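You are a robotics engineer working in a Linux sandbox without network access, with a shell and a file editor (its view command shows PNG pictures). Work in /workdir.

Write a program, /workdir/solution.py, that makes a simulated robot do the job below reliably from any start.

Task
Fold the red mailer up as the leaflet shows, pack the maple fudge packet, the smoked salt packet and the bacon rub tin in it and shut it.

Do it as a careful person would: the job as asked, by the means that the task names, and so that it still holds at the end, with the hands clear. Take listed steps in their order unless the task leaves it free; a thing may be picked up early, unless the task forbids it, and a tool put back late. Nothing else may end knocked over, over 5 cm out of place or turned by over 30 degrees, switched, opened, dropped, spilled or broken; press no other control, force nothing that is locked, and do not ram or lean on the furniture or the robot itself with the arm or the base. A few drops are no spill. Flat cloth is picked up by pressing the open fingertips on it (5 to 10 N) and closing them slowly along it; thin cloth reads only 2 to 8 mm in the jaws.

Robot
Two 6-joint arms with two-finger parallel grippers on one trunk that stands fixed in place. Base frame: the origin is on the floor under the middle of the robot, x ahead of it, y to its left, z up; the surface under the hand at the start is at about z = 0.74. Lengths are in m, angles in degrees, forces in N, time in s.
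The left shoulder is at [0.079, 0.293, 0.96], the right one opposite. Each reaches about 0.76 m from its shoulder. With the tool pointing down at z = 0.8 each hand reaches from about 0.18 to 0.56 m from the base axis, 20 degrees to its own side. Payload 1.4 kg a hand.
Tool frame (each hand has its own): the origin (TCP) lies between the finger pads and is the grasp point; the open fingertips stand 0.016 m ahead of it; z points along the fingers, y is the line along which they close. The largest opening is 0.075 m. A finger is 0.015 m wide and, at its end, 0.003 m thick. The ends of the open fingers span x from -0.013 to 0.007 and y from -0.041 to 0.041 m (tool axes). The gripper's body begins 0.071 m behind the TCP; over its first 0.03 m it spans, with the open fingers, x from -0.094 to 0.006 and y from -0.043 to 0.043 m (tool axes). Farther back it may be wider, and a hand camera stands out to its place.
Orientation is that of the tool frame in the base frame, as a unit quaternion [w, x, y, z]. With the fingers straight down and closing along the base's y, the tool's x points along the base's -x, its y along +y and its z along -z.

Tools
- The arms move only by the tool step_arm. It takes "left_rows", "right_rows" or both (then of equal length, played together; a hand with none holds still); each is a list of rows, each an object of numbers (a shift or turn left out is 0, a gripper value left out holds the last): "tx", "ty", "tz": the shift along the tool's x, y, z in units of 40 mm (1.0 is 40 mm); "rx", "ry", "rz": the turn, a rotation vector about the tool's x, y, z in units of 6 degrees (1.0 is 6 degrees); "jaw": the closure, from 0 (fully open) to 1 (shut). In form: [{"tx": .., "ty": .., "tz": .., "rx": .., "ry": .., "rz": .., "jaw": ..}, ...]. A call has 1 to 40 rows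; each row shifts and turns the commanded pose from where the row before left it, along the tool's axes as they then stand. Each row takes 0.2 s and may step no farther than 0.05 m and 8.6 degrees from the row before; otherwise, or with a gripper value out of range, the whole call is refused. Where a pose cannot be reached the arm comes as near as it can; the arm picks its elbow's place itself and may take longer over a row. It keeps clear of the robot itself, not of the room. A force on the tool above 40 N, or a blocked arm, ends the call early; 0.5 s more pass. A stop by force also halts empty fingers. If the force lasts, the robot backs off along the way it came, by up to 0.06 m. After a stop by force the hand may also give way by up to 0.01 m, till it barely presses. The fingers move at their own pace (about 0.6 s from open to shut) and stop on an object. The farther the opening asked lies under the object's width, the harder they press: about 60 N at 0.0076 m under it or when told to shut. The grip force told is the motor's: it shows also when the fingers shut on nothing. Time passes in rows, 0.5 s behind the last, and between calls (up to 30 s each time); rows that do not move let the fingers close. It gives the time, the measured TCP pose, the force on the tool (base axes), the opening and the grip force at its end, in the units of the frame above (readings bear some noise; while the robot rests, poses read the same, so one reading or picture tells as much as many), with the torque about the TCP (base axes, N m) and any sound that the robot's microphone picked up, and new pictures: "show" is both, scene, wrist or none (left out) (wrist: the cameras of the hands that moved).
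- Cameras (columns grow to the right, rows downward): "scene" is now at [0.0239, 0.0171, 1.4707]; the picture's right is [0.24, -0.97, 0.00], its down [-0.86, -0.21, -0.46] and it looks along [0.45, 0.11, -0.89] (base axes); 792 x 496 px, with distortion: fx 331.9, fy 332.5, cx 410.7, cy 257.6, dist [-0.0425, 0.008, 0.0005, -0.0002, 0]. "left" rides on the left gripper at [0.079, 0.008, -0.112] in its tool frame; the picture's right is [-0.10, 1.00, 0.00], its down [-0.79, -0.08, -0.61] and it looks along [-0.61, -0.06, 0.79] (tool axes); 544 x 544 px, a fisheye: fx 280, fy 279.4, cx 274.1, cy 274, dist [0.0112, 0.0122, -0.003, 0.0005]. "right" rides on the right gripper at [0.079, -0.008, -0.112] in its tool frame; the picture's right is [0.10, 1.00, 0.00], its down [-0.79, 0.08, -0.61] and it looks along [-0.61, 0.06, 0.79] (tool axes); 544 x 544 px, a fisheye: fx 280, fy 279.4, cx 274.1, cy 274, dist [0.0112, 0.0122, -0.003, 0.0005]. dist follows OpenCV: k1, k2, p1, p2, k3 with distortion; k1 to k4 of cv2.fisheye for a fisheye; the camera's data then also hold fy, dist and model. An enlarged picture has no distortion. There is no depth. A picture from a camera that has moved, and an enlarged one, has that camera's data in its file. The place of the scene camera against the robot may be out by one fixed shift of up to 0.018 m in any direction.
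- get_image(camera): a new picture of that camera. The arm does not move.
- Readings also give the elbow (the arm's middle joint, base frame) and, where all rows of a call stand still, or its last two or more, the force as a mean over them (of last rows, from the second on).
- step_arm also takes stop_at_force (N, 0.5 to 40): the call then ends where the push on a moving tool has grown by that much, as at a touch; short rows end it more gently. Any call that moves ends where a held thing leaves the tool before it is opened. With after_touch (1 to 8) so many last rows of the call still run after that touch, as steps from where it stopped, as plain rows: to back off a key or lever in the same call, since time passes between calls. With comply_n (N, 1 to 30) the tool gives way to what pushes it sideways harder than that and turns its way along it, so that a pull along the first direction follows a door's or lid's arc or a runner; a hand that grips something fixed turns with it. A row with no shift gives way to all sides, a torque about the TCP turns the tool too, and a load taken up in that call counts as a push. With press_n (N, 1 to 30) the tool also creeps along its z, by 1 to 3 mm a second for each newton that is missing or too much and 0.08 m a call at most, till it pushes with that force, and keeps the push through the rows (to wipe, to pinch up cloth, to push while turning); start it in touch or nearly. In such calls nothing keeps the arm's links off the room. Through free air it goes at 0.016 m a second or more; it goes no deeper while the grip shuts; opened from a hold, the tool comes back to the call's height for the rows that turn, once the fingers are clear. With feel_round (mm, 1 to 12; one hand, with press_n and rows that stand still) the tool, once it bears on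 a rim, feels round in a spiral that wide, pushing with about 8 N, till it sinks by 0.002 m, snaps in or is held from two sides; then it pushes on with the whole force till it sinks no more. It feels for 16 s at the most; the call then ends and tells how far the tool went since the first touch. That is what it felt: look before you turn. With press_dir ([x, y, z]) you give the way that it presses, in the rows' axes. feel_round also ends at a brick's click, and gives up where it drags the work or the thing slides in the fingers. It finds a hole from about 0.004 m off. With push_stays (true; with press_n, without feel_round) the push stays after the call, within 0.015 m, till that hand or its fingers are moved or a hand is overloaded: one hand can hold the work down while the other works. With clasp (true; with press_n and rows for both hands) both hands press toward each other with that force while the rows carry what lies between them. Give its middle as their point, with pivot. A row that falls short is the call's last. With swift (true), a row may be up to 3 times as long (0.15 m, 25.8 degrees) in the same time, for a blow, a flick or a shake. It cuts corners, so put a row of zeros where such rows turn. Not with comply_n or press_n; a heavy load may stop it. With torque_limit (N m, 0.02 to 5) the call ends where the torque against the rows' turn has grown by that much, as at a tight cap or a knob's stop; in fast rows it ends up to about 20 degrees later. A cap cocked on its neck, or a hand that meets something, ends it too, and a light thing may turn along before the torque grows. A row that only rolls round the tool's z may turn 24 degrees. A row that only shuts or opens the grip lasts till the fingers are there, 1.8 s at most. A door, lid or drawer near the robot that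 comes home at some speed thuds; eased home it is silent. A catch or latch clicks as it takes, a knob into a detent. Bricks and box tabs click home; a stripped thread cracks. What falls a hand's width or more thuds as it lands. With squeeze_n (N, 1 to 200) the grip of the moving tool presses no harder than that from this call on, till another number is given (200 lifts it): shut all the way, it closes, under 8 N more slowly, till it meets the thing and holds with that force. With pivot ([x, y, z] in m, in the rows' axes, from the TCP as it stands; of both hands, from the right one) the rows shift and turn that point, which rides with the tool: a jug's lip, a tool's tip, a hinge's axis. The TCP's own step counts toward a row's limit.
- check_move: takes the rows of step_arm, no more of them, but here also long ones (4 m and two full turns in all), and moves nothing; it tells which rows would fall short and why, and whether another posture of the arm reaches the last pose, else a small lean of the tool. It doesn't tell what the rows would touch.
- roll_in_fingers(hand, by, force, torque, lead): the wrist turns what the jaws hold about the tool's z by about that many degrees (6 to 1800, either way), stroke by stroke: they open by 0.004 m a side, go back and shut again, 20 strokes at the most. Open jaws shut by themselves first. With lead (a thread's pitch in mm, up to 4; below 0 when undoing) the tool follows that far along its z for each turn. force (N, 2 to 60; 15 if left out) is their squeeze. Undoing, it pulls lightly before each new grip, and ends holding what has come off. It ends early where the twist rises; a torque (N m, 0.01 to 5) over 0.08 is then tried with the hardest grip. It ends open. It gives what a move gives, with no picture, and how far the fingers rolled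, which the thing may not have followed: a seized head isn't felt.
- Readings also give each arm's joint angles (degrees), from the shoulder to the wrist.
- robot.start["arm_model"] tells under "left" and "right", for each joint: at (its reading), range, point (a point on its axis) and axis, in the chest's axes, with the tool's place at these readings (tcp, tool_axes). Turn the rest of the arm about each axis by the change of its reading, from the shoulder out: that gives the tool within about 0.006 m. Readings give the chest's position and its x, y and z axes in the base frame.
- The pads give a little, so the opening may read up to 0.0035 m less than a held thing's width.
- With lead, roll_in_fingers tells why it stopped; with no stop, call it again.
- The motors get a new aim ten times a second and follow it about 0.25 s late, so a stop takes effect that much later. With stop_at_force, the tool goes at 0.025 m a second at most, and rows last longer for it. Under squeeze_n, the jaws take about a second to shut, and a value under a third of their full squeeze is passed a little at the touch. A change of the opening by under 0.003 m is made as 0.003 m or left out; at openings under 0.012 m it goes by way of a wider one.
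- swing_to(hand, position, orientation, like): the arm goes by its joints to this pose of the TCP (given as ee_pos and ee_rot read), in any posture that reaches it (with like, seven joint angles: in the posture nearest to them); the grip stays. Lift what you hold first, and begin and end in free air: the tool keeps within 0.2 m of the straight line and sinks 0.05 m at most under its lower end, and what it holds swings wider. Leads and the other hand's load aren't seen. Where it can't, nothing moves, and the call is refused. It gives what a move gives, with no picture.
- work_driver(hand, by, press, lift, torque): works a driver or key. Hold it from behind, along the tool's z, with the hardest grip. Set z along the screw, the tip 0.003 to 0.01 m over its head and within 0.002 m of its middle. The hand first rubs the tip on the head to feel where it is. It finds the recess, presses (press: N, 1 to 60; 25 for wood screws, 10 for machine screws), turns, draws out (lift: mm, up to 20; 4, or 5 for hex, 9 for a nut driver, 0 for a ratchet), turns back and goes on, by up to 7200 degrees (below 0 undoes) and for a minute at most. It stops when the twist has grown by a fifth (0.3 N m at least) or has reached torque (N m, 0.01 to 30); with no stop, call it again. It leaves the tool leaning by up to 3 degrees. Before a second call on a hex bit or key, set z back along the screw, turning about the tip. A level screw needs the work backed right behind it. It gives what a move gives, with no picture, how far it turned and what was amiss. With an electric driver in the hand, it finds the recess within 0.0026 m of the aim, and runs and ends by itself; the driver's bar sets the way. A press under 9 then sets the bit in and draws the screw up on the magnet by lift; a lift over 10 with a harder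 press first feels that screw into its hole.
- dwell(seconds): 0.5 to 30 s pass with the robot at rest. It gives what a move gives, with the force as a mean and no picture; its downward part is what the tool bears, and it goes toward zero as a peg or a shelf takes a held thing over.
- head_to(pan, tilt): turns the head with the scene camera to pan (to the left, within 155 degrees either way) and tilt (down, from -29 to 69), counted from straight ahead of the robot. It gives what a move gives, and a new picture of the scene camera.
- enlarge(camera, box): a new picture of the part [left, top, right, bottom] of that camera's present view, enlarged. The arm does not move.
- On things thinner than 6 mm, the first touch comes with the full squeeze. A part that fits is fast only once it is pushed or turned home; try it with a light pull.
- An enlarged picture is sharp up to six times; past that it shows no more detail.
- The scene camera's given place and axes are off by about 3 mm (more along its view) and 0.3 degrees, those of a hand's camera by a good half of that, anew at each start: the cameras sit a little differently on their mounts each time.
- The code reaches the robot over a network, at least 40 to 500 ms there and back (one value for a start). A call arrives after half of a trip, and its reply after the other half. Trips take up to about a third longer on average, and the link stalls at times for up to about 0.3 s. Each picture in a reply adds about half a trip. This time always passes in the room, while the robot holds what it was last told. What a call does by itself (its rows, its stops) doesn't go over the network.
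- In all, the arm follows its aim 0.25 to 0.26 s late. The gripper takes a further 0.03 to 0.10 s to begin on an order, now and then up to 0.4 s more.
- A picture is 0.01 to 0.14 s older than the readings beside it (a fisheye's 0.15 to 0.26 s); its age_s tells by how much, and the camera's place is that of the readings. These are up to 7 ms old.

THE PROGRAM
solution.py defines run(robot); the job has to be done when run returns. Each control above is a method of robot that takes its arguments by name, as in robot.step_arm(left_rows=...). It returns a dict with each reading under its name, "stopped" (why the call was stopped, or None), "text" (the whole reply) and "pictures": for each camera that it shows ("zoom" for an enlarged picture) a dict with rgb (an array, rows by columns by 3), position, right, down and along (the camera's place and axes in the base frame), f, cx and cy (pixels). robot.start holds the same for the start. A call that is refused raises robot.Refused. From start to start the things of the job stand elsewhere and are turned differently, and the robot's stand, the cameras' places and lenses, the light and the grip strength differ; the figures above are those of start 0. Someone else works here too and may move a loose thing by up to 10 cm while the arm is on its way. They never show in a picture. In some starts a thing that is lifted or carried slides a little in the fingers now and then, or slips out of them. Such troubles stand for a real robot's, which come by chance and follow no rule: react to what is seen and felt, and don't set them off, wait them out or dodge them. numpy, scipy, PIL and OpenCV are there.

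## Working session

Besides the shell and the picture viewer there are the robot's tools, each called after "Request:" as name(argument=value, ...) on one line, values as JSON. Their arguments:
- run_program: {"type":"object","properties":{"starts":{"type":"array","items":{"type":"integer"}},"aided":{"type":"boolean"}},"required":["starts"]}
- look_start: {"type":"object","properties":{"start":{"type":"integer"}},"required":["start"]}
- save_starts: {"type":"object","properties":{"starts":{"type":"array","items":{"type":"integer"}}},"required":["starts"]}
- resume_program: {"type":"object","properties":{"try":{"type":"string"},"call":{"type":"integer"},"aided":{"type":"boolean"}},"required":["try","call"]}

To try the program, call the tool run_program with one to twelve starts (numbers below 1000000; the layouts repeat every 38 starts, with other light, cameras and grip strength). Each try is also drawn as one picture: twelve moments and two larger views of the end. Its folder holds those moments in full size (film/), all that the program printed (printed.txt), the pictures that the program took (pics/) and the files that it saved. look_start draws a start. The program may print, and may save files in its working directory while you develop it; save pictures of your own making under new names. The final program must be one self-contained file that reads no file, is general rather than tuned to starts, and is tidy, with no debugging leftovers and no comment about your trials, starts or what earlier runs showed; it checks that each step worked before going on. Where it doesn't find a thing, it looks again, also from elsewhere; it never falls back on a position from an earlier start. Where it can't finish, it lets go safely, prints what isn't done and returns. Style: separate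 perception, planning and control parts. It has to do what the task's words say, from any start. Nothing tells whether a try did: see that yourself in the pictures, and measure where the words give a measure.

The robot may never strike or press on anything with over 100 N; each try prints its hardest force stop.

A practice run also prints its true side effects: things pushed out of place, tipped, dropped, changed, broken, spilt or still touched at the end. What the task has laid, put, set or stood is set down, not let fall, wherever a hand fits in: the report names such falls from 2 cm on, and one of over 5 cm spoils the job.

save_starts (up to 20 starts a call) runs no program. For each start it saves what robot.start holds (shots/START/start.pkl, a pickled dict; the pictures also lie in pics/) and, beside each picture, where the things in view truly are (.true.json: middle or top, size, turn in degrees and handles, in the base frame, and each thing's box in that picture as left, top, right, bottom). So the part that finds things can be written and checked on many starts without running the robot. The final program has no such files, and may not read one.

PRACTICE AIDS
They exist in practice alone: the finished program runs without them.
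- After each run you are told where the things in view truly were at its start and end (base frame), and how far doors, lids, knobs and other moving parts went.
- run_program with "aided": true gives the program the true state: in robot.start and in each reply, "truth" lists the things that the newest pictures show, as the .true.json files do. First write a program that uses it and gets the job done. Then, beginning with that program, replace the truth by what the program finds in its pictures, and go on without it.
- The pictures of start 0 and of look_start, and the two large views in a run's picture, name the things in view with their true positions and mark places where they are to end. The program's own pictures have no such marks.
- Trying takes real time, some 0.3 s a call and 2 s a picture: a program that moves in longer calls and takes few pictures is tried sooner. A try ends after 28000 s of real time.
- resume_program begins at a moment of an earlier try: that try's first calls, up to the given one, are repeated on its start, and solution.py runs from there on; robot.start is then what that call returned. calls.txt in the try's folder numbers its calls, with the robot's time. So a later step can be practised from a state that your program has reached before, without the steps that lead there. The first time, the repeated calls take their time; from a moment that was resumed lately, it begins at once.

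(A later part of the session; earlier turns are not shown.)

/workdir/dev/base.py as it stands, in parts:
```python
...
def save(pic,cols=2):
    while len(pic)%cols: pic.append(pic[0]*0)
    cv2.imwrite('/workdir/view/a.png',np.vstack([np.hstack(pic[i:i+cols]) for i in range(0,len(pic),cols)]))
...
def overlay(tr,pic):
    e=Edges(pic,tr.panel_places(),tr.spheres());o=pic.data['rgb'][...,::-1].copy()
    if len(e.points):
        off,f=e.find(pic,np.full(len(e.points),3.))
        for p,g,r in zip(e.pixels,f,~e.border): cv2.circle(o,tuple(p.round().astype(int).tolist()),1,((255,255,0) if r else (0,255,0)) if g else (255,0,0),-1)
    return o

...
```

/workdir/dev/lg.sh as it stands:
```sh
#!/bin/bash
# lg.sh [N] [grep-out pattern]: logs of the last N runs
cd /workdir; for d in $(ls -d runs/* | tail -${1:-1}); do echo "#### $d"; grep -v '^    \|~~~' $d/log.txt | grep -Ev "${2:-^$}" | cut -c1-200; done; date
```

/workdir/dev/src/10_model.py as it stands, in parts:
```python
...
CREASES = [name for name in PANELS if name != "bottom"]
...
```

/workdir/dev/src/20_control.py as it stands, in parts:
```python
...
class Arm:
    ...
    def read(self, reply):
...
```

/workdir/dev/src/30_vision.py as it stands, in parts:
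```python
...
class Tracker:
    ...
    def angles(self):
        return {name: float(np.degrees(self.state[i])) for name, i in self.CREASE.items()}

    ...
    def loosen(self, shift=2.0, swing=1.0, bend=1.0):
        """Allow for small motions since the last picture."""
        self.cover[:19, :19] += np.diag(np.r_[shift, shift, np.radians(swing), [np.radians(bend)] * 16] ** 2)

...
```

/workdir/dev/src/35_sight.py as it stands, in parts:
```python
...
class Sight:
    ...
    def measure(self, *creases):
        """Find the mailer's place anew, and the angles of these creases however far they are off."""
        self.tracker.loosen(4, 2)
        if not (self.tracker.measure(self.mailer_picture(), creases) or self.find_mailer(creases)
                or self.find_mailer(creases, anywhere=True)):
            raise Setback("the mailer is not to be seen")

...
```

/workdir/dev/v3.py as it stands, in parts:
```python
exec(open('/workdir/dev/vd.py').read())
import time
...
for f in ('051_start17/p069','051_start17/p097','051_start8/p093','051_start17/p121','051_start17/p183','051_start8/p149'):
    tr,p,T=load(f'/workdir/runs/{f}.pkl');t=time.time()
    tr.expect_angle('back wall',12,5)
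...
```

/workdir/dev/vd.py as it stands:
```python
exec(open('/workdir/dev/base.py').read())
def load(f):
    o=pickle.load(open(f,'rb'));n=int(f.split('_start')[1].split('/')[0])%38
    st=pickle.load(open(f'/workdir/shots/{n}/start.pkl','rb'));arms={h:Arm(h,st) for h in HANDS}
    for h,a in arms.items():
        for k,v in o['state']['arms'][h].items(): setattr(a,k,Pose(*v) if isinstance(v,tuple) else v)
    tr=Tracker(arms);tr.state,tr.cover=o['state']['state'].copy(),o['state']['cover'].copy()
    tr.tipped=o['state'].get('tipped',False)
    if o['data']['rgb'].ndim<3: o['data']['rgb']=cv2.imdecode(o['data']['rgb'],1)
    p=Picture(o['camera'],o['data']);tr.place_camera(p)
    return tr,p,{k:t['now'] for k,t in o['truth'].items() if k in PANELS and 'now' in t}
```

Request:
run_program(starts=[17,9,4,20,3,34], aided=true)

```text
start 17: the program ran to its end; ended at 502 s after 250 calls; force stops 1, the hardest at 42 N; side effects: none; picture: runs/052_start17/film.png
truly, at the start (base frame, m): red mailer middle [0.456, 0.002, 0.741], turned -93.0 degrees; maple fudge packet middle [0.568, 0.217, 0.749], turned 133.0 degrees; red mailer inside top [0.46, 0.002, 0.743], turned -93.0 degrees; smoked salt packet middle [0.448, 0.338, 0.749], turned -59.0 degrees; bacon rub tin middle [0.681, -0.278, 0.749], turned 152.0 degrees; red mailer right front ear middle [0.364, -0.114, 0.741], turned to -0.0 degrees (shut 90.0, open 0.0); red mailer left front ear middle [0.375, 0.126, 0.741], turned to -0.0 degrees (shut 90.0, open 0.0); red mailer left inner wall middle [0.465, 0.201, 0.741], turned to 0.0 degrees (shut 90.0, open 0.0); red mailer left wall top middle [0.464, 0.167, 0.741], turned to 0.0 degrees (shut 90.0, open 0.0); red mailer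 front wall middle [0.369, 0.006, 0.741], turned to 0.0 degrees (shut 90.0, open 0.0); red mailer right outer wall middle [0.45, -0.128, 0.741], turned to -0.0 degrees (shut 90.0, open 0.0); red mailer right wall top middle [0.449, -0.163, 0.741], turned to 0.0 degrees (shut 90.0, open 0.0); red mailer left outer wall middle [0.462, 0.132, 0.741], turned to -0.0 degrees (shut 90.0, open 0.0); red mailer right inner wall middle [0.447, -0.197, 0.741], turned to 0.0 degrees (shut 90.0, open 0.0); red mailer right back ear middle [0.537, -0.122, 0.741], turned to 0.0 degrees (shut 90.0, open 0.0); red mailer left back ear middle [0.548, 0.118, 0.741], turned to 0.0 degrees (shut 90.0, open 0.0)
truly, at the end (base frame, m): red mailer middle [0.383, 0.015, 0.741], turned -94.0 degrees; maple fudge packet middle [0.362, 0.374, 0.749], turned 130.0 degrees; red mailer inside top [0.387, 0.015, 0.743], turned -94.0 degrees; smoked salt packet middle [0.469, 0.352, 0.749], turned 3.0 degrees; bacon rub tin middle [0.681, -0.278, 0.749], turned 152.0 degrees; red mailer left lid wing middle [0.454, 0.121, 0.86], turned to -1.3 degrees (shut 90.0, open 0.0); red mailer left wall top middle [0.391, 0.11, 0.806], turned to 73.8 degrees (shut 90.0, open 0.0); red mailer left front ear middle [0.356, 0.113, 0.774], turned to 89.5 degrees (shut 90.0, open 0.0); red mailer left outer wall middle [0.391, 0.114, 0.773], turned to 89.7 degrees (shut 90.0, open 0.0); red mailer left inner wall middle [0.39, 0.107, 0.775], turned to 105.3 degrees (shut 90.0, open 0.0); red mailer left back ear middle [0.425, 0.108, 0.774], turned to 89.5 degrees (shut 90.0, open 0.0); red mailer tuck flap middle [0.446, 0.011, 0.942], turned to 0.0 degrees (shut 90.0, open 0.0); red mailer lid middle [0.445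, 0.011, 0.859], turned to 4.1 degrees (shut 90.0, open 0.0); red mailer front wall middle [0.324, 0.02, 0.773], turned to 84.0 degrees (shut 90.0, open 0.0); red mailer back wall middle [0.442, 0.011, 0.773], turned to 85.5 degrees (shut 90.0, open 0.0); red mailer right front ear middle [0.341, -0.076, 0.774], turned to 92.1 degrees (shut 90.0, open 0.0)
truly, parts that move: red mailer right front ear turns from 90 (shut) to 0 (open) degrees: -0 at the start, -17.3 to 165 on the way, 92.1 at the end; red mailer left front ear turns from 90 (shut) to 0 (open) degrees: -0 at the start, -17.3 to 165.7 on the way, 89.5 at the end; red mailer left inner wall turns from 90 (shut) to 0 (open) degrees: 0 at the start, 0 to 111.2 on the way, 105.3 at the end; red mailer left wall top turns from 90 (shut) to 0 (open) degrees: 0 at the start, -0.5 to 98 on the way, 73.8 at the end; red mailer front wall turns from 90 (shut) to 0 (open) degrees: 0 at the start, 0 to 144.2 on the way, 84 at the end; red mailer right outer wall turns from 90 (shut) to 0 (open) degrees: -0 at the start, -0 to 2.7 on the way, 0.6 at the end; red mailer right wall top turns from 90 (shut) to 0 (open) degrees: 0 at the start, -0.1 to 0.7 on the way, 0.7 at the end; red mailer left outer wall turns from 90 (shut) to 0 (open) degrees: -0 at the start, -0 to 90 on the way, 89.7 at the end

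start 9: the program ran to its end; ended at 595 s after 270 calls; force stops 2, the hardest at 40 N; side effects: gift box is still touched; gift box left side is still touched; gift box left inner is still touched; picture: runs/052_start9/film.png
truly, at the start (base frame, m): red mailer middle [0.462, 0.016, 0.741], turned -105.0 degrees; maple fudge packet middle [0.426, 0.316, 0.749], turned -6.0 degrees; red mailer inside top [0.466, 0.015, 0.743], turned -105.0 degrees; smoked salt packet middle [0.605, 0.333, 0.749], turned -91.0 degrees; bacon rub tin middle [0.471, -0.324, 0.749], turned 26.0 degrees; red mailer right front ear middle [0.348, -0.078, 0.741], turned to -0.0 degrees (shut 90.0, open 0.0); red mailer right outer wall middle [0.429, -0.11, 0.741], turned to -0.0 degrees (shut 90.0, open 0.0); red mailer right wall top middle [0.42, -0.144, 0.741], turned to 0.0 degrees (shut 90.0, open 0.0); red mailer right inner wall middle [0.412, -0.177, 0.741], turned to 0.0 degrees (shut 90.0, open 0.0); red mailer front wall middle [0.377, 0.038, 0.741], turned to 0.0 degrees (shut 90.0, open 0.0); red mailer left front ear middle [0.408, 0.154, 0.741], turned to -0.0 degrees (shut 90.0, open 0.0); red mailer right back ear middle [0.516, -0.122, 0.741], turned to 0.0 degrees (shut 90.0, open 0.0); red mailer left wall top middle [0.503, 0.176, 0.741], turned to 0.0 degrees (shut 90.0, open 0.0); red mailer left outer wall middle [0.494, 0.142, 0.741], turned to -0.0 degrees (shut 90.0, open 0.0); red mailer left inner wall middle [0.512, 0.209, 0.741], turned to 0.0 degrees (shut 90.0, open 0.0); red mailer back wall middle [0.547, -0.006, 0.741], turned to -0.0 degrees (shut 90.0, open 0.0)
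truly, at the end (base frame, m): red mailer middle [0.388, 0.002, 0.741], turned -90.0 degrees; maple fudge packet middle [0.427, 0.353, 0.749], turned -3.0 degrees; red mailer inside top [0.392, 0.002, 0.743], turned -90.0 degrees; smoked salt packet middle [0.605, 0.333, 0.749], turned -91.0 degrees; bacon rub tin middle [0.425, -0.354, 0.749], turned 96.0 degrees; red mailer left front ear middle [0.355, 0.097, 0.773], turned to 89.5 degrees (shut 90.0, open 0.0); red mailer left outer wall middle [0.388, 0.101, 0.773], turned to 89.5 degrees (shut 90.0, open 0.0); red mailer left inner wall middle [0.388, 0.088, 0.778], turned to 109.4 degrees (shut 90.0, open 0.0); red mailer left wall top middle [0.388, 0.098, 0.806], turned to 57.9 degrees (shut 90.0, open 0.0); red mailer left back ear middle [0.424, 0.097, 0.775], turned to 89.4 degrees (shut 90.0, open 0.0); red mailer front wall middle [0.329, 0.002, 0.773], turned to 86.1 degrees (shut 90.0, open 0.0); red mailer back wall middle [0.449, 0.002, 0.773], turned to 81.9 degrees (shut 90.0, open 0.0); red mailer left lid wing middle [0.453, 0.112, 0.859], turned to 7.0 degrees (shut 90.0, open 0.0); red mailer lid middle [0.455, 0.002, 0.859], turned to 5.8 degrees (shut 90.0, open 0.0); red mailer right front ear middle [0.353, -0.09, 0.773], turned to 95.9 degrees (shut 90.0, open 0.0); red mailer right back ear middle [0.423, -0.094, 0.775], turned to 89.0 degrees (shut 90.0, open 0.0)
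truly, parts that move: red mailer right front ear turns from 90 (shut) to 0 (open) degrees: -0 at the start, -20.1 to 165.7 on the way, 95.9 at the end; red mailer right outer wall turns from 90 (shut) to 0 (open) degrees: -0 at the start, -0 to 2.9 on the way, 0.1 at the end; red mailer right wall top turns from 90 (shut) to 0 (open) degrees: 0 at the start, -0.2 to 0.4 on the way, 0.4 at the end; red mailer right inner wall turns from 90 (shut) to 0 (open) degrees: 0 at the start, -0.1 to 0 on the way, -0 at the end; red mailer front wall turns from 90 (shut) to 0 (open) degrees: 0 at the start, 0 to 145.2 on the way, 86.1 at the end; red mailer left front ear turns from 90 (shut) to 0 (open) degrees: -0 at the start, -20.1 to 164.2 on the way, 89.5 at the end; red mailer right back ear turns from 90 (shut) to 0 (open) degrees: 0 at the start, -44.1 to 154.7 on the way, 89 at the end; red mailer left wall top turns from 90 (shut) to 0 (open) degrees: 0 at the start, -0.6 to 69.1 on the way, 57.9 at the end

start 4: the program ran to its end; ended at 763 s after 357 calls; force stops 1, the hardest at 40 N; side effects: gift box is still touched; gift box right inner is still touched; gift box front is still touched; picture: runs/052_start4/film.png
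truly, at the start (base frame, m): red mailer middle [0.46, 0.188, 0.741], turned -157.0 degrees; maple fudge packet middle [0.468, 0.418, 0.749], turned 5.0 degrees; red mailer inside top [0.461, 0.184, 0.743], turned -157.0 degrees; smoked salt packet middle [0.312, 0.341, 0.749], turned -152.0 degrees; bacon rub tin middle [0.336, -0.019, 0.749], turned -12.0 degrees; red mailer right front ear middle [0.316, 0.222, 0.741], turned to -0.0 degrees (shut 90.0, open 0.0); red mailer right inner wall middle [0.276, 0.112, 0.741], turned to 0.0 degrees (shut 90.0, open 0.0); red mailer right back ear middle [0.382, 0.062, 0.741], turned to 0.0 degrees (shut 90.0, open 0.0); red mailer right wall top middle [0.307, 0.125, 0.741], turned to 0.0 degrees (shut 90.0, open 0.0); red mailer right outer wall middle [0.34, 0.138, 0.741], turned to -0.0 degrees (shut 90.0, open 0.0); red mailer right lid wing middle [0.425, -0.016, 0.741], turned to 0.0 degrees (shut 90.0, open 0.0); red mailer front wall middle [0.426, 0.269, 0.741], turned to 0.0 degrees (shut 90.0, open 0.0); red mailer back wall middle [0.493, 0.106, 0.741], turned to -0.0 degrees (shut 90.0, open 0.0); red mailer lid middle [0.526, 0.027, 0.741], turned to -0.0 degrees (shut 90.0, open 0.0); red mailer left front ear middle [0.537, 0.314, 0.741], turned to -0.0 degrees (shut 90.0, open 0.0); red mailer tuck flap middle [0.558, -0.05, 0.741], turned to -0.0 degrees (shut 90.0, open 0.0)
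truly, at the end (base frame, m): red mailer middle [0.385, -0.004, 0.742], turned -99.0 degrees; maple fudge packet middle [0.468, 0.418, 0.749], turned 5.0 degrees; red mailer inside top [0.389, -0.004, 0.743], turned -99.0 degrees; smoked salt packet middle [0.312, 0.341, 0.749], turned -152.0 degrees; bacon rub tin middle [0.422, -0.355, 0.749], turned 76.0 degrees; red mailer right front ear middle [0.338, -0.092, 0.772], turned to 89.5 degrees (shut 90.0, open 0.0); red mailer right outer wall middle [0.369, -0.101, 0.773], turned to 89.7 degrees (shut 90.0, open 0.0); red mailer right inner wall middle [0.37, -0.094, 0.775], turned to 100.0 degrees (shut 90.0, open 0.0); red mailer right wall top middle [0.37, -0.097, 0.805], turned to 80.3 degrees (shut 90.0, open 0.0); red mailer right back ear middle [0.401, -0.103, 0.772], turned to 89.5 degrees (shut 90.0, open 0.0); red mailer front wall middle [0.328, 0.006, 0.773], turned to 88.3 degrees (shut 90.0, open 0.0); red mailer right lid wing middle [0.422, -0.121, 0.86], turned to 7.1 degrees (shut 90.0, open 0.0); red mailer back wall middle [0.441, -0.013, 0.773], turned to 89.2 degrees (shut 90.0, open 0.0); red mailer lid middle [0.442, -0.013, 0.859], turned to -0.0 degrees (shut 90.0, open 0.0); red mailer left inner wall middle [0.4, 0.087, 0.774], turned to 95.2 degrees (shut 90.0, open 0.0); red mailer left front ear middle [0.368, 0.096, 0.772], turned to 89.5 degrees (shut 90.0, open 0.0)
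truly, parts that move: red mailer right front ear turns from 90 (shut) to 0 (open) degrees: -0 at the start, -15.4 to 161.6 on the way, 89.5 at the end; red mailer right inner wall turns from 90 (shut) to 0 (open) degrees: 0 at the start, -0.1 to 108.9 on the way, 100 at the end; red mailer right back ear turns from 90 (shut) to 0 (open) degrees: 0 at the start, -32.4 to 164.9 on the way, 89.5 at the end; red mailer right wall top turns from 90 (shut) to 0 (open) degrees: 0 at the start, -0.2 to 98.2 on the way, 80.3 at the end; red mailer right outer wall turns from 90 (shut) to 0 (open) degrees: -0 at the start, -0 to 89.9 on the way, 89.7 at the end; red mailer right lid wing turns from 90 (shut) to 0 (open) degrees: 0 at the start, 0 to 18.1 on the way, 7.1 at the end; red mailer front wall turns from 90 (shut) to 0 (open) degrees: 0 at the start, 0 to 143.5 on the way, 88.3 at the end; red mailer back wall turns from 90 (shut) to 0 (open) degrees: -0 at the start, -0.4 to 149.4 on the way, 89.2 at the end

start 20: the program ran to its end; ended at 369 s after 178 calls; force stops 1, the hardest at 40 N; side effects: none; picture: runs/052_start20/film.png
truly, at the start (base frame, m): red mailer middle [0.453, -0.147, 0.741], turned -95.0 degrees; maple fudge packet middle [0.394, 0.273, 0.749], turned 131.0 degrees; red mailer inside top [0.457, -0.147, 0.743], turned -95.0 degrees; smoked salt packet middle [0.532, 0.248, 0.749], turned -171.0 degrees; bacon rub tin middle [0.684, -0.41, 0.749], turned -57.0 degrees; red mailer left front ear middle [0.378, -0.019, 0.741], turned to -0.0 degrees (shut 90.0, open 0.0); red mailer front wall middle [0.366, -0.138, 0.741], turned to 0.0 degrees (shut 90.0, open 0.0); red mailer right front ear middle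 [0.355, -0.258, 0.741], turned to -0.0 degrees (shut 90.0, open 0.0); red mailer left wall top middle [0.469, 0.017, 0.741], turned to 0.0 degrees (shut 90.0, open 0.0); red mailer left inner wall middle [0.472, 0.051, 0.741], turned to 0.0 degrees (shut 90.0, open 0.0); red mailer left outer wall middle [0.465, -0.017, 0.741], turned to -0.0 degrees (shut 90.0, open 0.0); red mailer right outer wall middle [0.44, -0.276, 0.741], turned to -0.0 degrees (shut 90.0, open 0.0); red mailer right wall top middle [0.437, -0.311, 0.741], turned to 0.0 degrees (shut 90.0, open 0.0); red mailer right inner wall middle [0.434, -0.345, 0.741], turned to 0.0 degrees (shut 90.0, open 0.0); red mailer back wall middle [0.541, -0.155, 0.741], turned to -0.0 degrees (shut 90.0, open 0.0); red mailer right back ear middle [0.528, -0.275, 0.741], turned to 0.0 degrees (shut 90.0, open 0.0)
truly, at the end (base frame, m): red mailer middle [0.411, -0.008, 0.742], turned -112.0 degrees; maple fudge packet middle [0.429, 0.353, 0.749], turned -178.0 degrees; red mailer inside top [0.415, -0.009, 0.743], turned -112.0 degrees; smoked salt packet middle [0.538, 0.393, 0.749], turned -178.0 degrees; bacon rub tin middle [0.684, -0.41, 0.749], turned -57.0 degrees; red mailer right inner wall middle [0.336, -0.192, 0.742], turned to 0.1 degrees (shut 90.0, open 0.0); copper coil middle [0.429, 0.569, 0.757], turned -90.0 degrees; red mailer right lid wing middle [0.414, -0.127, 0.859], turned to 7.6 degrees (shut 90.0, open 0.0); coil rest middle [0.429, 0.569, 0.747], turned -90.0 degrees; red mailer right wall top middle [0.349, -0.16, 0.742], turned to 0.1 degrees (shut 90.0, open 0.0); red mailer right back ear middle [0.426, -0.142, 0.772], turned to -16.7 degrees (shut 90.0, open 0.0);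 red mailer right outer wall middle [0.362, -0.128, 0.742], turned to 0.0 degrees (shut 90.0, open 0.0); red mailer left front ear middle [0.391, 0.13, 0.769], turned to -7.3 degrees (shut 90.0, open 0.0); red mailer right front ear middle [0.301, -0.092, 0.768], turned to -7.3 degrees (shut 90.0, open 0.0); red mailer left inner wall middle [0.486, 0.177, 0.742], turned to 0.5 degrees (shut 90.0, open 0.0); large drip ring middle [0.429, -0.674, 0.746], turned -90.0 degrees
truly, parts that move: red mailer left front ear turns from 90 (shut) to 0 (open) degrees: -0 at the start, -19 to 0.1 on the way, -7.3 at the end; red mailer front wall turns from 90 (shut) to 0 (open) degrees: 0 at the start, 0 to 144.8 on the way, 69 at the end; red mailer right front ear turns from 90 (shut) to 0 (open) degrees: -0 at the start, -19 to -0 on the way, -7.3 at the end; red mailer left wall top turns from 90 (shut) to 0 (open) degrees: 0 at the start, -0.5 to 0 on the way, -0.5 at the end; red mailer left inner wall turns from 90 (shut) to 0 (open) degrees: 0 at the start, 0 to 0.6 on the way, 0.5 at the end; red mailer left outer wall turns from 90 (shut) to 0 (open) degrees: -0 at the start, -0.1 to 4.5 on the way, 0 at the end; red mailer right outer wall turns from 90 (shut) to 0 (open) degrees: -0 at the start, -0 to 1.2 on the way, 0 at the end; red mailer right wall top turns from 90 (shut) to 0 (open) degrees: 0 at the start, 0 to 0.1 on the way, 0.1 at the end

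start 3: the program ran to its end; ended at 187 s after 126 calls; force stops 0; side effects: none; picture: runs/052_start3/film.png
truly, at the start (base frame, m): red mailer middle [0.26, -0.047, 0.741], turned -101.0 degrees; maple fudge packet middle [0.466, 0.19, 0.749], turned 156.0 degrees; red mailer inside top [0.264, -0.047, 0.743], turned -101.0 degrees; smoked salt packet middle [0.365, 0.312, 0.749], turned 177.0 degrees; bacon rub tin middle [0.388, -0.278, 0.749], turned 92.0 degrees; red mailer left inner wall middle [0.298, 0.149, 0.741], turned to 0.0 degrees (shut 90.0, open 0.0); red mailer left wall top middle [0.292, 0.115, 0.741], turned to 0.0 degrees (shut 90.0, open 0.0); red mailer left back ear middle [0.368, 0.054, 0.741], turned to 0.0 degrees (shut 90.0, open 0.0); red mailer left outer wall middle [0.285, 0.081, 0.741], turned to -0.0 degrees (shut 90.0, open 0.0); red mailer left lid wing middle [0.453, 0.028, 0.741], turned to 0.0 degrees (shut 90.0, open 0.0); red mailer left front ear middle [0.198, 0.088, 0.741], turned to -0.0 degrees (shut 90.0, open 0.0); red mailer right back ear middle [0.322, -0.181, 0.741], turned to 0.0 degrees (shut 90.0, open 0.0); red mailer right outer wall middle [0.235, -0.174, 0.741], turned to -0.0 degrees (shut 90.0, open 0.0); red mailer back wall middle [0.346, -0.064, 0.741], turned to -0.0 degrees (shut 90.0, open 0.0); red mailer right wall top middle [0.228, -0.208, 0.741], turned to 0.0 degrees (shut 90.0, open 0.0); red mailer right lid wing middle [0.41, -0.189, 0.741], turned to 0.0 degrees (shut 90.0, open 0.0)
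truly, at the end (base frame, m): red mailer middle [0.26, -0.047, 0.741], turned -101.0 degrees; maple fudge packet middle [0.461, 0.368, 0.749], turned -177.0 degrees; red mailer inside top [0.264, -0.047, 0.743], turned -101.0 degrees; smoked salt packet middle [0.352, 0.353, 0.749], turned 131.0 degrees; bacon rub tin middle [0.425, -0.341, 0.749], turned -178.0 degrees; red mailer right inner wall middle [0.221, -0.242, 0.741], turned to 0.0 degrees (shut 90.0, open 0.0); red mailer right wall top middle [0.228, -0.208, 0.741], turned to 0.0 degrees (shut 90.0, open 0.0); copper coil middle [0.229, 0.619, 0.757], turned -90.0 degrees; red mailer right back ear middle [0.322, -0.181, 0.741], turned to 0.0 degrees (shut 90.0, open 0.0); coil rest middle [0.229, 0.619, 0.747], turned -90.0 degrees; large drip ring middle [0.229, -0.624, 0.746], turned -90.0 degrees; red mailer right outer wall middle [0.235, -0.174, 0.741], turned to -0.0 degrees (shut 90.0, open 0.0); pan support middle [0.409, -0.631, 0.767], turned -90.0 degrees; red mailer right lid wing middle [0.41, -0.189, 0.741], turned to 0.0 degrees (shut 90.0, open 0.0); coil carrier middle [0.414, 0.619, 0.752], turned -78.0 degrees; red mailer left inner wall middle [0.298, 0.149, 0.741], turned to 0.0 degrees (shut 90.0, open 0.0)
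truly, parts that move: red mailer left inner wall turns from 90 (shut) to 0 (open) degrees: 0 at the start, 0 to 0 on the way, 0 at the end; red mailer left wall top turns from 90 (shut) to 0 (open) degrees: 0 at the start, 0 to 0 on the way, 0 at the end; red mailer left back ear turns from 90 (shut) to 0 (open) degrees: 0 at the start, 0 to 0 on the way, 0 at the end; red mailer left outer wall turns from 90 (shut) to 0 (open) degrees: -0 at the start, -0 to -0 on the way, -0 at the end; red mailer left lid wing turns from 90 (shut) to 0 (open) degrees: 0 at the start, 0 to 0 on the way, 0 at the end; red mailer left front ear turns from 90 (shut) to 0 (open) degrees: -0 at the start, -0 to -0 on the way, -0 at the end; red mailer right back ear turns from 90 (shut) to 0 (open) degrees: 0 at the start, 0 to 0 on the way, 0 at the end; red mailer right outer wall turns from 90 (shut) to 0 (open) degrees: -0 at the start, -0 to -0 on the way, -0 at the end

start 34: the program ran to its end; ended at 539 s after 271 calls; force stops 2, the hardest at 40 N; side effects: gift box is still touched; gift box left inner is still touched; picture: runs/052_start34/film.png
truly, at the start (base frame, m): red mailer middle [0.429, -0.013, 0.741], turned -76.0 degrees; maple fudge packet middle [0.623, 0.214, 0.749], turned -144.0 degrees; red mailer inside top [0.433, -0.012, 0.743], turned -76.0 degrees; smoked salt packet middle [0.537, 0.332, 0.749], turned 117.0 degrees; bacon rub tin middle [0.362, -0.271, 0.749], turned -15.0 degrees; red mailer left front ear middle [0.315, 0.082, 0.741], turned to -0.0 degrees (shut 90.0, open 0.0); red mailer left inner wall middle [0.379, 0.18, 0.741], turned to 0.0 degrees (shut 90.0, open 0.0); red mailer left wall top middle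 [0.388, 0.147, 0.741], turned to 0.0 degrees (shut 90.0, open 0.0); red mailer left outer wall middle [0.396, 0.113, 0.741], turned to -0.0 degrees (shut 90.0, open 0.0); red mailer front wall middle [0.344, -0.035, 0.741], turned to 0.0 degrees (shut 90.0, open 0.0); red mailer right front ear middle [0.375, -0.151, 0.741], turned to -0.0 degrees (shut 90.0, open 0.0); red mailer left back ear middle [0.483, 0.125, 0.741], turned to 0.0 degrees (shut 90.0, open 0.0); red mailer right outer wall middle [0.461, -0.139, 0.741], turned to -0.0 degrees (shut 90.0, open 0.0); red mailer right wall top middle [0.47, -0.172, 0.741], turned to 0.0 degrees (shut 90.0, open 0.0); red mailer back wall middle [0.514, 0.009, 0.741], turned to -0.0 degrees (shut 90.0, open 0.0); red mailer left lid wing middle [0.57, 0.138, 0.741], turned to 0.0 degrees (shut 90.0, open 0.0)
truly, at the end (base frame, m): red mailer middle [0.367, 0.024, 0.741], turned -77.0 degrees; maple fudge packet middle [0.437, 0.353, 0.749], turned -179.0 degrees; red mailer inside top [0.371, 0.025, 0.743], turned -77.0 degrees; bacon rub tin middle [0.419, -0.343, 0.749], turned 77.0 degrees; red mailer left front ear middle [0.313, 0.109, 0.773], turned to 89.8 degrees (shut 90.0, open 0.0); red mailer left outer wall middle [0.345, 0.12, 0.773], turned to 90.3 degrees (shut 90.0, open 0.0); red mailer left inner wall middle [0.346, 0.113, 0.777], turned to 117.4 degrees (shut 90.0, open 0.0); red mailer left wall top middle [0.346, 0.117, 0.806], turned to 61.6 degrees (shut 90.0, open 0.0); red mailer left back ear middle [0.381, 0.125, 0.775], turned to 89.8 degrees (shut 90.0, open 0.0); red mailer front wall middle [0.309, 0.011, 0.773], turned to 85.9 degrees (shut 90.0, open 0.0); red mailer back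 wall middle [0.426, 0.038, 0.773], turned to 82.1 degrees (shut 90.0, open 0.0); red mailer left lid wing middle [0.407, 0.146, 0.859], turned to 4.9 degrees (shut 90.0, open 0.0); red mailer lid middle [0.433, 0.039, 0.859], turned to 5.0 degrees (shut 90.0, open 0.0); red mailer right front ear middle [0.356, -0.082, 0.773], turned to 75.7 degrees (shut 90.0, open 0.0); red mailer right back ear middle [0.422, -0.058, 0.775], turned to 94.7 degrees (shut 90.0, open 0.0); red mailer tuck flap middle [0.437, 0.04, 0.941], turned to 0.4 degrees (shut 90.0, open 0.0)
truly, parts that move: red mailer left front ear turns from 90 (shut) to 0 (open) degrees: -0 at the start, -18.1 to 162.8 on the way, 89.8 at the end; red mailer left inner wall turns from 90 (shut) to 0 (open) degrees: 0 at the start, -0.1 to 117.7 on the way, 117.4 at the end; red mailer left wall top turns from 90 (shut) to 0 (open) degrees: 0 at the start, -0.6 to 71.1 on the way, 61.6 at the end; red mailer left outer wall turns from 90 (shut) to 0 (open) degrees: -0 at the start, -0.1 to 90.3 on the way, 90.3 at the end; red mailer front wall turns from 90 (shut) to 0 (open) degrees: 0 at the start, 0 to 144.5 on the way, 85.9 at the end; red mailer right front ear turns from 90 (shut) to 0 (open) degrees: -0 at the start, -18.1 to 164 on the way, 75.7 at the end; red mailer left back ear turns from 90 (shut) to 0 (open) degrees: 0 at the start, -42.2 to 159.9 on the way, 89.8 at the end; red mailer right outer wall turns from 90 (shut) to 0 (open) degrees: -0 at the start, -0 to 2.7 on the way, -0 at the end
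```

```bash
cd /workdir; dev/lg.sh 6 'journey|fit |===' | tail -n 400 | wc; for d in $(ls -d runs/* | tail -6); do echo "#### $d"; grep -E '===|FAIL|While|Error|end real|STOPPED' $d/log.txt | cut -c1-200 | tr '\n' ';' | sed 's/=== //g'; echo; done
```

```text
    379    3536   19957
#### runs/052_start17
survey call 5;front call 68;back call 127;ears_r call 165;ears_l call 204;   STOPPED 226 fold_side>roll_inner_wall>nudge>move>move stopped in row 2 (left hand): the held thing left the tool; the comman [0.6, 0.2, 0.4] [-1.2, -1.2, 1.8];While trying to fold the left side: the left hand fell short;   STOPPED 246 fold_side>back_off>stand_by>travel>travel stopped in row 11 (left hand): the force on the tool passed its limit  [2.2, -0.9, 1.4] [-0.6, 2.9, 2.7];   STOPPED 247 fold_side>back_off>stand_by>travel>travel>move stopped in row 15 (right hand): the arm was blocked; the commanded pos [1.0, -0.8, 0.1] [-1.4, -1.5, 2.5];FAILURE could not fold the left side;[250 502s]   end real 1527 cpu 26: fw=84 bw=86 l=4 lwt=74 liw=105 rfe=92 at[383.  15. -94.   0.] rerr[ 2. -0.  7.];
#### runs/052_start20
survey call 5;   STOPPED 16 front_wall>make_room>clear>move_aside>set_down>travel>travel stopped in row 11 (left hand): the held thing left the tool; the comma [0.0, -0.3, -0.7] [-0.2, -0.3, 0.3];While trying to clear the table: stopped in row 11 (left hand): the held thing left the tool; the commanded pose is now the measured one;   STOPPED 63 fold_front_wall>raise_front_wall>move>move stopped in row 2 (right hand): the force on the tool passed its limit  [2.1, 1.3, 0.8] [-1.5, -1.4, 7.6];While trying to raise the front wall: stopped in row 2 (right hand): the force on the tool passed its limit at 40 N (the readings are from after the stop); the commanded pose is now the measured one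;front call 100;back call 159;While trying to turn the right back ear in: the mailer is not to be seen;While trying to turn the right back ear in: the mailer is not to be seen;While trying to turn the right back ear in: the mailer is not to be seen;While trying to turn the right back ear in: the mailer is not to be seen;While trying to turn the right back ear in: the mailer is not to be seen;While trying to turn the right back ear in: the mailer is not to be seen;FAILURE could not turn the right back ear in;[178 354s]   end real 1015 cpu 23: ;
#### runs/052_start3
survey call 5;front call 6;While trying to raise the back wall: the right hand fell short;While trying to raise the back wall: the right hand fell short;While trying to raise the back wall: the right hand fell short;While trying to raise the back wall: the right hand fell short;While trying to raise the back wall: the right hand fell short;While trying to raise the back wall: the right hand fell short;While trying to raise the back wall: the right hand fell short;While trying to raise the back wall: the right hand fell short;FAILURE could not raise the back wall;[126 185s]   end real 523 cpu 27:  lerr[-2.  1.  6.];
#### runs/052_start34
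survey call 5;   STOPPED 45 fold_front_wall>raise_front_wall>move>move stopped in row 10 (left hand): the force on the tool passed its limit  [0.1, 0.5, 1.9] [0.9, 0.6, -0.1];While trying to raise the front wall: stopped in row 10 (left hand): the force on the tool passed its limit at 40 N (the readings are from after the stop); the commanded pose is now the measured one;   STOPPED 65 fold_front_wall>raise_front_wall>move>move stopped in row 3 (left hand): the force on the tool passed its limit a [-2.9, 2.1, 5.5] [-0.7, 0.3, 0.2];While trying to raise the front wall: stopped in row 3 (left hand): the force on the tool passed its limit at 40 N (the readings are from after the stop); the commanded pose is now the measured one;   STOPPED 80 fold_front_wall>raise_front_wall>move>move stopped in row 13 (left hand): the held thing left the tool; the comma [-0.6, 0.5, 3.4] [0.2, -0.1, -0.4];While trying to raise the front wall: stopped in row 13 (left hand): the held thing left the tool; the commanded pose is now the measured one;front call 102;back call 161;ears_r call 199;ears_l call 238;While trying to fold the left side: the left hand fell short;FAILURE could not fold the left side;[271 539s]   end real 1653 cpu 30: bw=82 rfe=76 at[367.  24. -77.   0.] lerr[-12. -23.  -0.];
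#### runs/052_start4
survey call 5;front call 78;   STOPPED 110 fold_back_wall>start_back_wall>press>move>move stopped in row 11 (left hand): the force on the tool passed its limit  [-0.3, 0.0, -0.3] [0.2, -1.0, 0.5];While trying to raise the back wall: stopped in row 11 (left hand): the force on the tool passed its limit at 40 N (the readings are from after the stop); the commanded pose is now the measured one;back call 174;ears_r call 214;ears_l call 253;side_l call 307;While trying to fold the right side: the right hand fell short;FAILURE could not fold the right side;[357 762s]   end real 2337 cpu 70: l=-0 lwt=84 liw=95 rwt=80 riw=100 at[385.  -4. -99.   0.] rerr[ 11. -24.  -0.];
#### runs/052_start9
survey call 5;While trying to clear the table: the maple fudge packet is not in the fingers;   STOPPED 47 fold_front_wall>raise_front_wall>move>move stopped in row 2 (right hand): the force on the tool passed its limit  [0.1, -2.1, -0.8] [0.3, -1.5, 5.1];While trying to raise the front wall: stopped in row 2 (right hand): the force on the tool passed its limit at 40 N (the readings are from after the stop); the commanded pose is now the measured one;front call 91;back call 150;ears_r call 188;ears_l call 227;While trying to fold the left side: the left hand fell short;   STOPPED 266 fold_side>back_off>withdraw>move>move stopped in row 3 (left hand): the force on the tool passed its limit a [-2.0, 0.9, 5.5] [0.0, -0.2, 0.0];FAILURE could not fold the left side;[270 594s]   end real 1621 cpu 28: lwt=58 liw=109 at[388.   2. -90.   0.];
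```

```bash
cd /workdir; for s in 17 4; do echo "### $s"; grep -v '~~~\|^    \|journey\|===' runs/052_start$s/log.txt | sed 's/stopped in row//;s/; the command.*//' | cut -c1-150; done
```

```text
### 17
[6 8s]   measured fw~-2 | at[456.   2. -93.   0.]
[6 8s] raise the front wall
[10 8s] clear the table
[10 8s] park maple fudge packet [578. 214.   0.] 133 -> [368. 376.   0.] 130
[24 33s] clear the table
[24 33s] park smoked salt packet [460. 335.   0.] 122 -> [476. 352.   0.] 180
[38 56s] bite grip 1 70 ease 16
[42 63s] bite -1.0
[49 78s] bite 8.9
[57 98s] bite 23.2
[65 119s] bite 60.8
[68 124s]   measured fw~62 | fw=62 at[467.   0. -93.   0.]
   fit 69 scene 0.55 fold_back_wall>measured
[69 124s]   measured fw~59 bw~2 tipped | 
[69 124s] raise the back wall
[78 137s] carried 1 32 4 to [400.   0.   0.] -112
[79 137s]   measured  tipped | fw=89 at[ 388.    2. -111.    0.]
[81 141s]   overbent: fw=142 lfe=-10 rfe=-10 lerr[-1.  4.  5.] rerr[-3.  5.  5.]
[84 153s]   measured  tipped | fw=92 lfe=-6 rfe=-6 at[ 380.    2. -111.    0.]
[89 163s]   tipped: fw=85 bw=32 low=4 at[ 390.    0. -111.   32.]
   fit 97 scene 0.56 fold_back_wall>measured
[97 186s]   measured fw~88 bw~9 tipped | bw=10 low=1 at[ 376.    0. -110.   10.]
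[97 186s] raise the back wall
[101 194s]   measured  | at[ 375.    0. -110.    0.]
[106 207s]   lifted: bw=77 l=6 rlw=29 rerr[ 3. -2. -8.]
   fit 113 scene 0.13 fold_back_wall>measured
[113 229s]   measured fw~85 bw~39 | bw=39 l=1 rlw=13
[113 229s] raise the back wall
[120 252s]   pushed: fw=82 bw=144 l=15 lbe=-15 rbe=-15 rlw=1 rerr[  4. -31.  24.]
[127 276s]   measured fw~68 bw~89 | fw=69 bw=90 l=7 lbe=-18 rbe=-18 rlw=8
[128 276s]   measured rbe~-19 | 
[128 276s] turn the right back ear in
[129 276s]   measured fw~69 | 
[138 290s] carried -1 -50 4 to [400.   0.   0.] -90
[139 290s]   measured  | fw=90 bw=87 at[391.   1. -91.   0.]
[147 307s]   measured rbe~59 | fw=88 rbe=59
[147 307s] turn the right back ear in
[155 328s]   measured rbe~96 | bw=78 rbe=96 at[387.  -1. -94.   0.]
[156 328s]   measured rfe~-5 | 
[156 328s] turn the right front ear in
[164 347s]   measured rfe~95 | rfe=95
[166 351s]   measured lbe~-20 | 
[166 351s] turn the left back ear in
[170 359s]   measured fw~87 | 
[186 386s]   measured lbe~60 | bw=82 lbe=58 at[381.  -1. -94.   0.]
[186 386s] turn the left back ear in
[194 407s]   measured lbe~95 | bw=77 lbe=94
[195 407s]   measured lfe~-6 | 
[195 407s] turn the left front ear in
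[203 426s]   measured lfe~96 | lfe=96
[204 430s] fold the left side
[206 431s]   measured bw~76 | 
[217 452s]   wedged: bw=88 low=5 lwt=3 at[382.  -9. -97.   0.]
[219 457s]   outer up: low=88 liw=4 lerr[6. 1. 5.]
[221 461s]   half rolled: low=84 lwt=91 liw=14 lerr[-2. -6. -3.]
   STOPPED 226 fold_side>roll_inner_wall>nudge>move>move  2 (left hand): the held thing left the tool; the comman [0.6, 0.2, 0.4] [-1.2, -1.2, 1.8]
[229 469s]   rolled: lfe=89 lbe=89 low=89 lwt=86 liw=80 lerr[11.  1.  4.]
[232 473s]   pinched 8.8: lwt=71 liw=109
[236 477s]   down 26 0:  lerr[  1. -12.  -7.]
[241 484s]   pinched 8.8:  lerr[4. 6. 3.]
While trying to fold the left side: the left hand fell short
   STOPPED 246 fold_side>back_off>stand_by>travel>travel  11 (left hand): the force on the tool passed its limit  [2.2, -0.9, 1.4] [-0.6, 2.9, 2.7]
   STOPPED 247 fold_side>back_off>stand_by>travel>travel>move  15 (right hand): the arm was blocked
FAILURE could not fold the left side
[250 502s]   end real 1527 cpu 26: fw=84 bw=86 l=4 lwt=74 liw=105 rfe=92 at[383.  15. -94.   0.] rerr[ 2. -0.  7.]
### 4
[6 9s]   measured fw~1 | at[ 460.  188. -157.    0.]
[6 9s] raise the front wall
[10 9s] clear the table
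[18 39s] clear the table
[26 68s] clear the table
[34 94s] clear the table
[34 94s] park bacon rub tin [ 376. -232.    0.] 0 -> [ 428. -356.    0.] 90
[48 122s] bite grip -1 32 ease 26
[52 131s] bite 1.0
[59 147s] bite 11.3
[67 168s] bite 38.3
[75 190s] bite 52.8
[78 195s]   measured fw~53 | fw=54 at[ 463.  174. -157.    0.]
[79 195s]   measured fw~53 bw~0 | 
[79 195s] raise the back wall
[88 213s] carried -1 -32 7 to [400.  -0.   0.] -112
[92 222s]   measured fw~69 | fw=67 at[ 401.   -1. -113.    0.]
[101 235s] carried 1 32 2 to [400.   0.   0.] -112
[102 235s]   measured  | fw=90 at[ 406.   -1. -111.    0.]
[104 240s]   overbent: fw=142 lfe=-9 rfe=-9 at[ 413.    3. -111.    2.]
[107 252s]   measured  | fw=93 lfe=-2 rfe=-2 at[ 400.    0. -111.    0.]
   STOPPED 110 fold_back_wall>start_back_wall>press>move>move  11 (left hand): the force on the tool passed its limit  [-0.3, 0.0, -0.3] [0.2, -1.0, 0
While trying to raise the back wall:  11 (left hand): the force on the tool passed its limit at 40 N (the readings are from after the stop)
[116 272s]   measured fw~85 bw~-1 tipped | fw=85
[116 272s] raise the back wall
[125 286s] carried 1 32 2 to [400.   0.   0.] -112
[126 286s]   measured  tipped | fw=90 at[ 404.   -3. -111.    0.]
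[128 291s]   overbent: fw=142 lfe=-10 rfe=-10 at[ 412.    0. -112.    2.]
[131 304s]   measured  tipped | fw=93 lfe=-4 rfe=-4 at[ 398.   -4. -111.    0.]
[136 315s]   tipped: fw=80 bw=37 low=3 at[ 409.   -9. -111.   37.]
   fit 144 scene 0.53 fold_back_wall>measured
[144 338s]   measured fw~89 bw~11 tipped | fw=86 bw=12 at[ 398.   -9. -111.   12.]
[144 338s] raise the back wall
[148 347s]   measured  | low=1 at[ 397.   -8. -111.    0.]
[153 361s]   lifted: bw=80 l=6 rlw=17 rerr[ 3. -5. -5.]
   fit 160 scene 0.14 fold_back_wall>measured
[160 384s]   measured fw~84 bw~41 | bw=41 l=1 rlw=7
[160 384s] raise the back wall
[167 410s]   pushed: fw=82 bw=144 l=14 lbe=-16 rbe=-16 rlw=1 rerr[  6. -30.  21.]
   fit 174 scene 0.56 fold_back_wall>measured
[174 434s]   measured fw~112 bw~89 | fw=68 bw=89 l=7 rlw=4
   fit 175 scene 0.56 fold_ears>measured
   fit 175 scene 0.58 fold_ears>measured
[175 434s]   measured rbe~-17 | 
[175 434s] turn the right back ear in
   fit 176 scene 0.57 fold_ears>swing_ear>hold_for
[176 434s]   measured fw~113 | 
   fit 182 left 0.36 for>shift_mailer>pinch>come_to
   fit 184 scene 0.53 for>shift_mailer>pinch>come_to
[187 452s] carried -1 -50 4 to [400.   0.   0.] -90
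[188 452s]   measured  | fw=91 bw=86 at[403.   5. -90.   0.]
[196 471s]   measured rbe~59 | fw=88 rbe=59
[196 471s] turn the right back ear in
[204 493s]   measured rbe~95 | bw=79 rbe=95
[205 493s]   measured rfe~-4 | 
[205 493s] turn the right front ear in
[213 513s]   measured rfe~93 | rfe=93
[215 517s]   measured lbe~-16 | 
[215 517s] turn the left back ear in
[219 526s]   measured fw~86 | 
[235 556s]   measured lbe~56 | lbe=55
[235 556s] turn the left back ear in
[243 578s]   measured lbe~92 | lbe=91
[244 578s]   measured lfe~-4 | 
[244 578s] turn the left front ear in
[252 598s]   measured lfe~93 | lfe=93
[253 602s] fold the left side
[255 604s]   measured bw~76 | 
[266 626s]   wedged: bw=88 low=5
[268 632s]   outer up: low=88 lwt=5 liw=4 lerr[6. 0. 4.]
[270 636s]   half rolled: lwt=92 liw=14 lerr[-4. -9. -8.]
[276 642s]   rolled: lfe=89 lwt=97 liw=64 lerr[12. -1.  5.]
[279 646s]   pinched 8.6: lwt=73 liw=107
[283 651s]   down 26 0: 
[288 658s]   pinched 8.6: lwt=78 liw=102 lerr[3. 7. 2.]
[292 663s]   down 26 0: 
   TEXT 295 heard: click, click
[297 671s]   pinched 8.6:  lerr[  1. -12.  -1.]
[299 673s]   down 10 2:  lerr[  2. -13.   3.]
[307 692s] fold the right side
[308 692s]   measured fw~89 | liw=99
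[318 706s]   measured bw~88 | 
[324 716s]   wedged: row=4
[326 722s]   outer up: row=61 rwt=9 riw=8 at[406.  10. -90.   3.] rerr[29.  8. -8.]
[328 726s]   half rolled: lwt=80 row=86 rwt=93 riw=14 rlw=7 at[405.  16. -90.   2.] rerr[ 3. -4. -4.]
[334 732s]   rolled: rfe=89 rbe=89 row=89 rwt=98 riw=63 rerr[-17.   3.   9.]
[338 737s]   pinched 8.6: rwt=71 riw=109 rerr[-7.  2.  5.]
[343 742s]   down 26 0: 
[349 750s]   pinched 8.6: rwt=77 riw=103 rerr[-8.  7.  3.]
While trying to fold the right side: the right hand fell short
   TEXT 354 heard: click, click
FAILURE could not fold the right side
[357 762s]   end real 2337 cpu 70: l=-0 lwt=84 liw=95 rwt=80 riw=100 at[385.  -4. -99.   0.] rerr[ 11. -24.  -0.]
```

```bash
cd /workdir/dev; cat > v4.py <<'E'
exec(open('/workdir/dev/vd.py').read())
import sys
ims=[]
for a in sys.argv[1:]:
    f,*cs=a.split(':');tr,p,T=load(f'/workdir/runs/{f}.pkl');cs=[n for c in cs for n in CREASES if ''.join(w[0] for w in n.split())==c]
    if cs:
        tr.loosen(4,2);r=tr.measure(p,cs);print(f,r,tr.fits,tr.tipped,round(tr.share,2),{k:(round(tr.angles[k]),round(T.get(k,-99))) for k in cs})
    im=overlay(tr,p) if cs else p.data['rgb'][...,::-1].copy();im=cv2.resize(im,(792,496)) if im.shape[0]!=544 else np.hstack([cv2.resize(im,(496,496)),np.zeros((496,296,3),np.uint8)])
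    cv2.putText(im,f,(5,20),0,.6,(0,255,255),2);ims.append(im)
save(ims)
E
python v4.py 052_start3/p006:fw 052_start4/p174:bw:fw 052_start20/p159:bw:fw 052_start4/p326; grep -A12 "pushed" ../runs/052_start20/log.txt | cut -c1-150; grep -n -A28 "def seat_tabs" old/50_job_v1.py
```

```text
052_start3/p006 True [209] False 0.69 {'front wall': (73, 0)}
052_start4/p174 True [373] False 0.57 {'back wall': (89, 89), 'front wall': (112, 68)}
052_start20/p159 True [238] False 0.54 {'back wall': (88, 90), 'front wall': (68, 69)}
[152 329s]   pushed: fw=83 bw=144 l=14 lbe=-16 rbe=-16 rlw=1 rerr[  6. -30.  19.]
   fit 159 scene 0.58 fold_back_wall>measured
   fit 159 scene 0.53 fold_back_wall>measured
[159 354s]   measured fw~68 bw~88 | fw=69 bw=90 l=6 rlw=8
=== back call 159
   fit 160 scene 0.52 fold_ears>measured
   fit 161 scene 0.49 fold_ears>measured
   fit 162 scene 0.48 fold_ears>measured
While trying to turn the right back ear in: the mailer is not to be seen
   fit 163 scene 0.53 fold_ears>measured
   fit 164 scene 0.49 fold_ears>measured
   fit 165 scene 0.48 fold_ears>measured
While trying to turn the right back ear in: the mailer is not to be seen
279:    def seat_tabs(self, side):
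280-        """Press on the wall's top till its tabs click home."""
281-        hands, before = self.hands, self.body.clicks
282-        R = stance(side, 0, 27, -90)
283-        def way(z, width=None, down=0):
284-            return Way(standing_on(vec(side * 95, -8, z), R), -down * Z, width)
285-        hands.come_to(side, way(110, 45))
286-        hands.move(side, [way(70), way(14)], rest=2)
287-        hands.nudge(side, way(14, 0), rest=6, squeeze_n=40)
288-        self.note(f"pinched {hands.arm(side).width:.1f}")
289-        for squeeze in (9, 6, 4):
290-            hands.nudge(side, way(14, 0), rest=3, squeeze_n=squeeze)
291-            self.note(f"eased {hands.arm(side).width:.1f} {self.robot.last[SIDE_NAME[side] + '_grip_force']}")
292-            for down in (10, 18, 26):
293-                hands.nudge(side, way(10, None, down), rest=2)
294-                self.note(f"down {down} {self.body.clicks} {hands.arm(side).width:.1f}")
295-                if self.body.clicks > before:
296-                    break
297-            if self.body.clicks > before:
298-                break
299-        hands.move(side, [way(12), way(12, 40)], rest=2, squeeze_n=200)
300-        hands.withdraw(side, 85 * Z - 35 * Y)
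301-        self.note("off")
302-        if self.body.clicks == before:
303-            raise Failure("the tabs did not click home")
304-
305-    def right_back_wall(self, side):
306-        """Push the lid's wing from behind till the back wall stands upright."""
307-        def way(angle):
```

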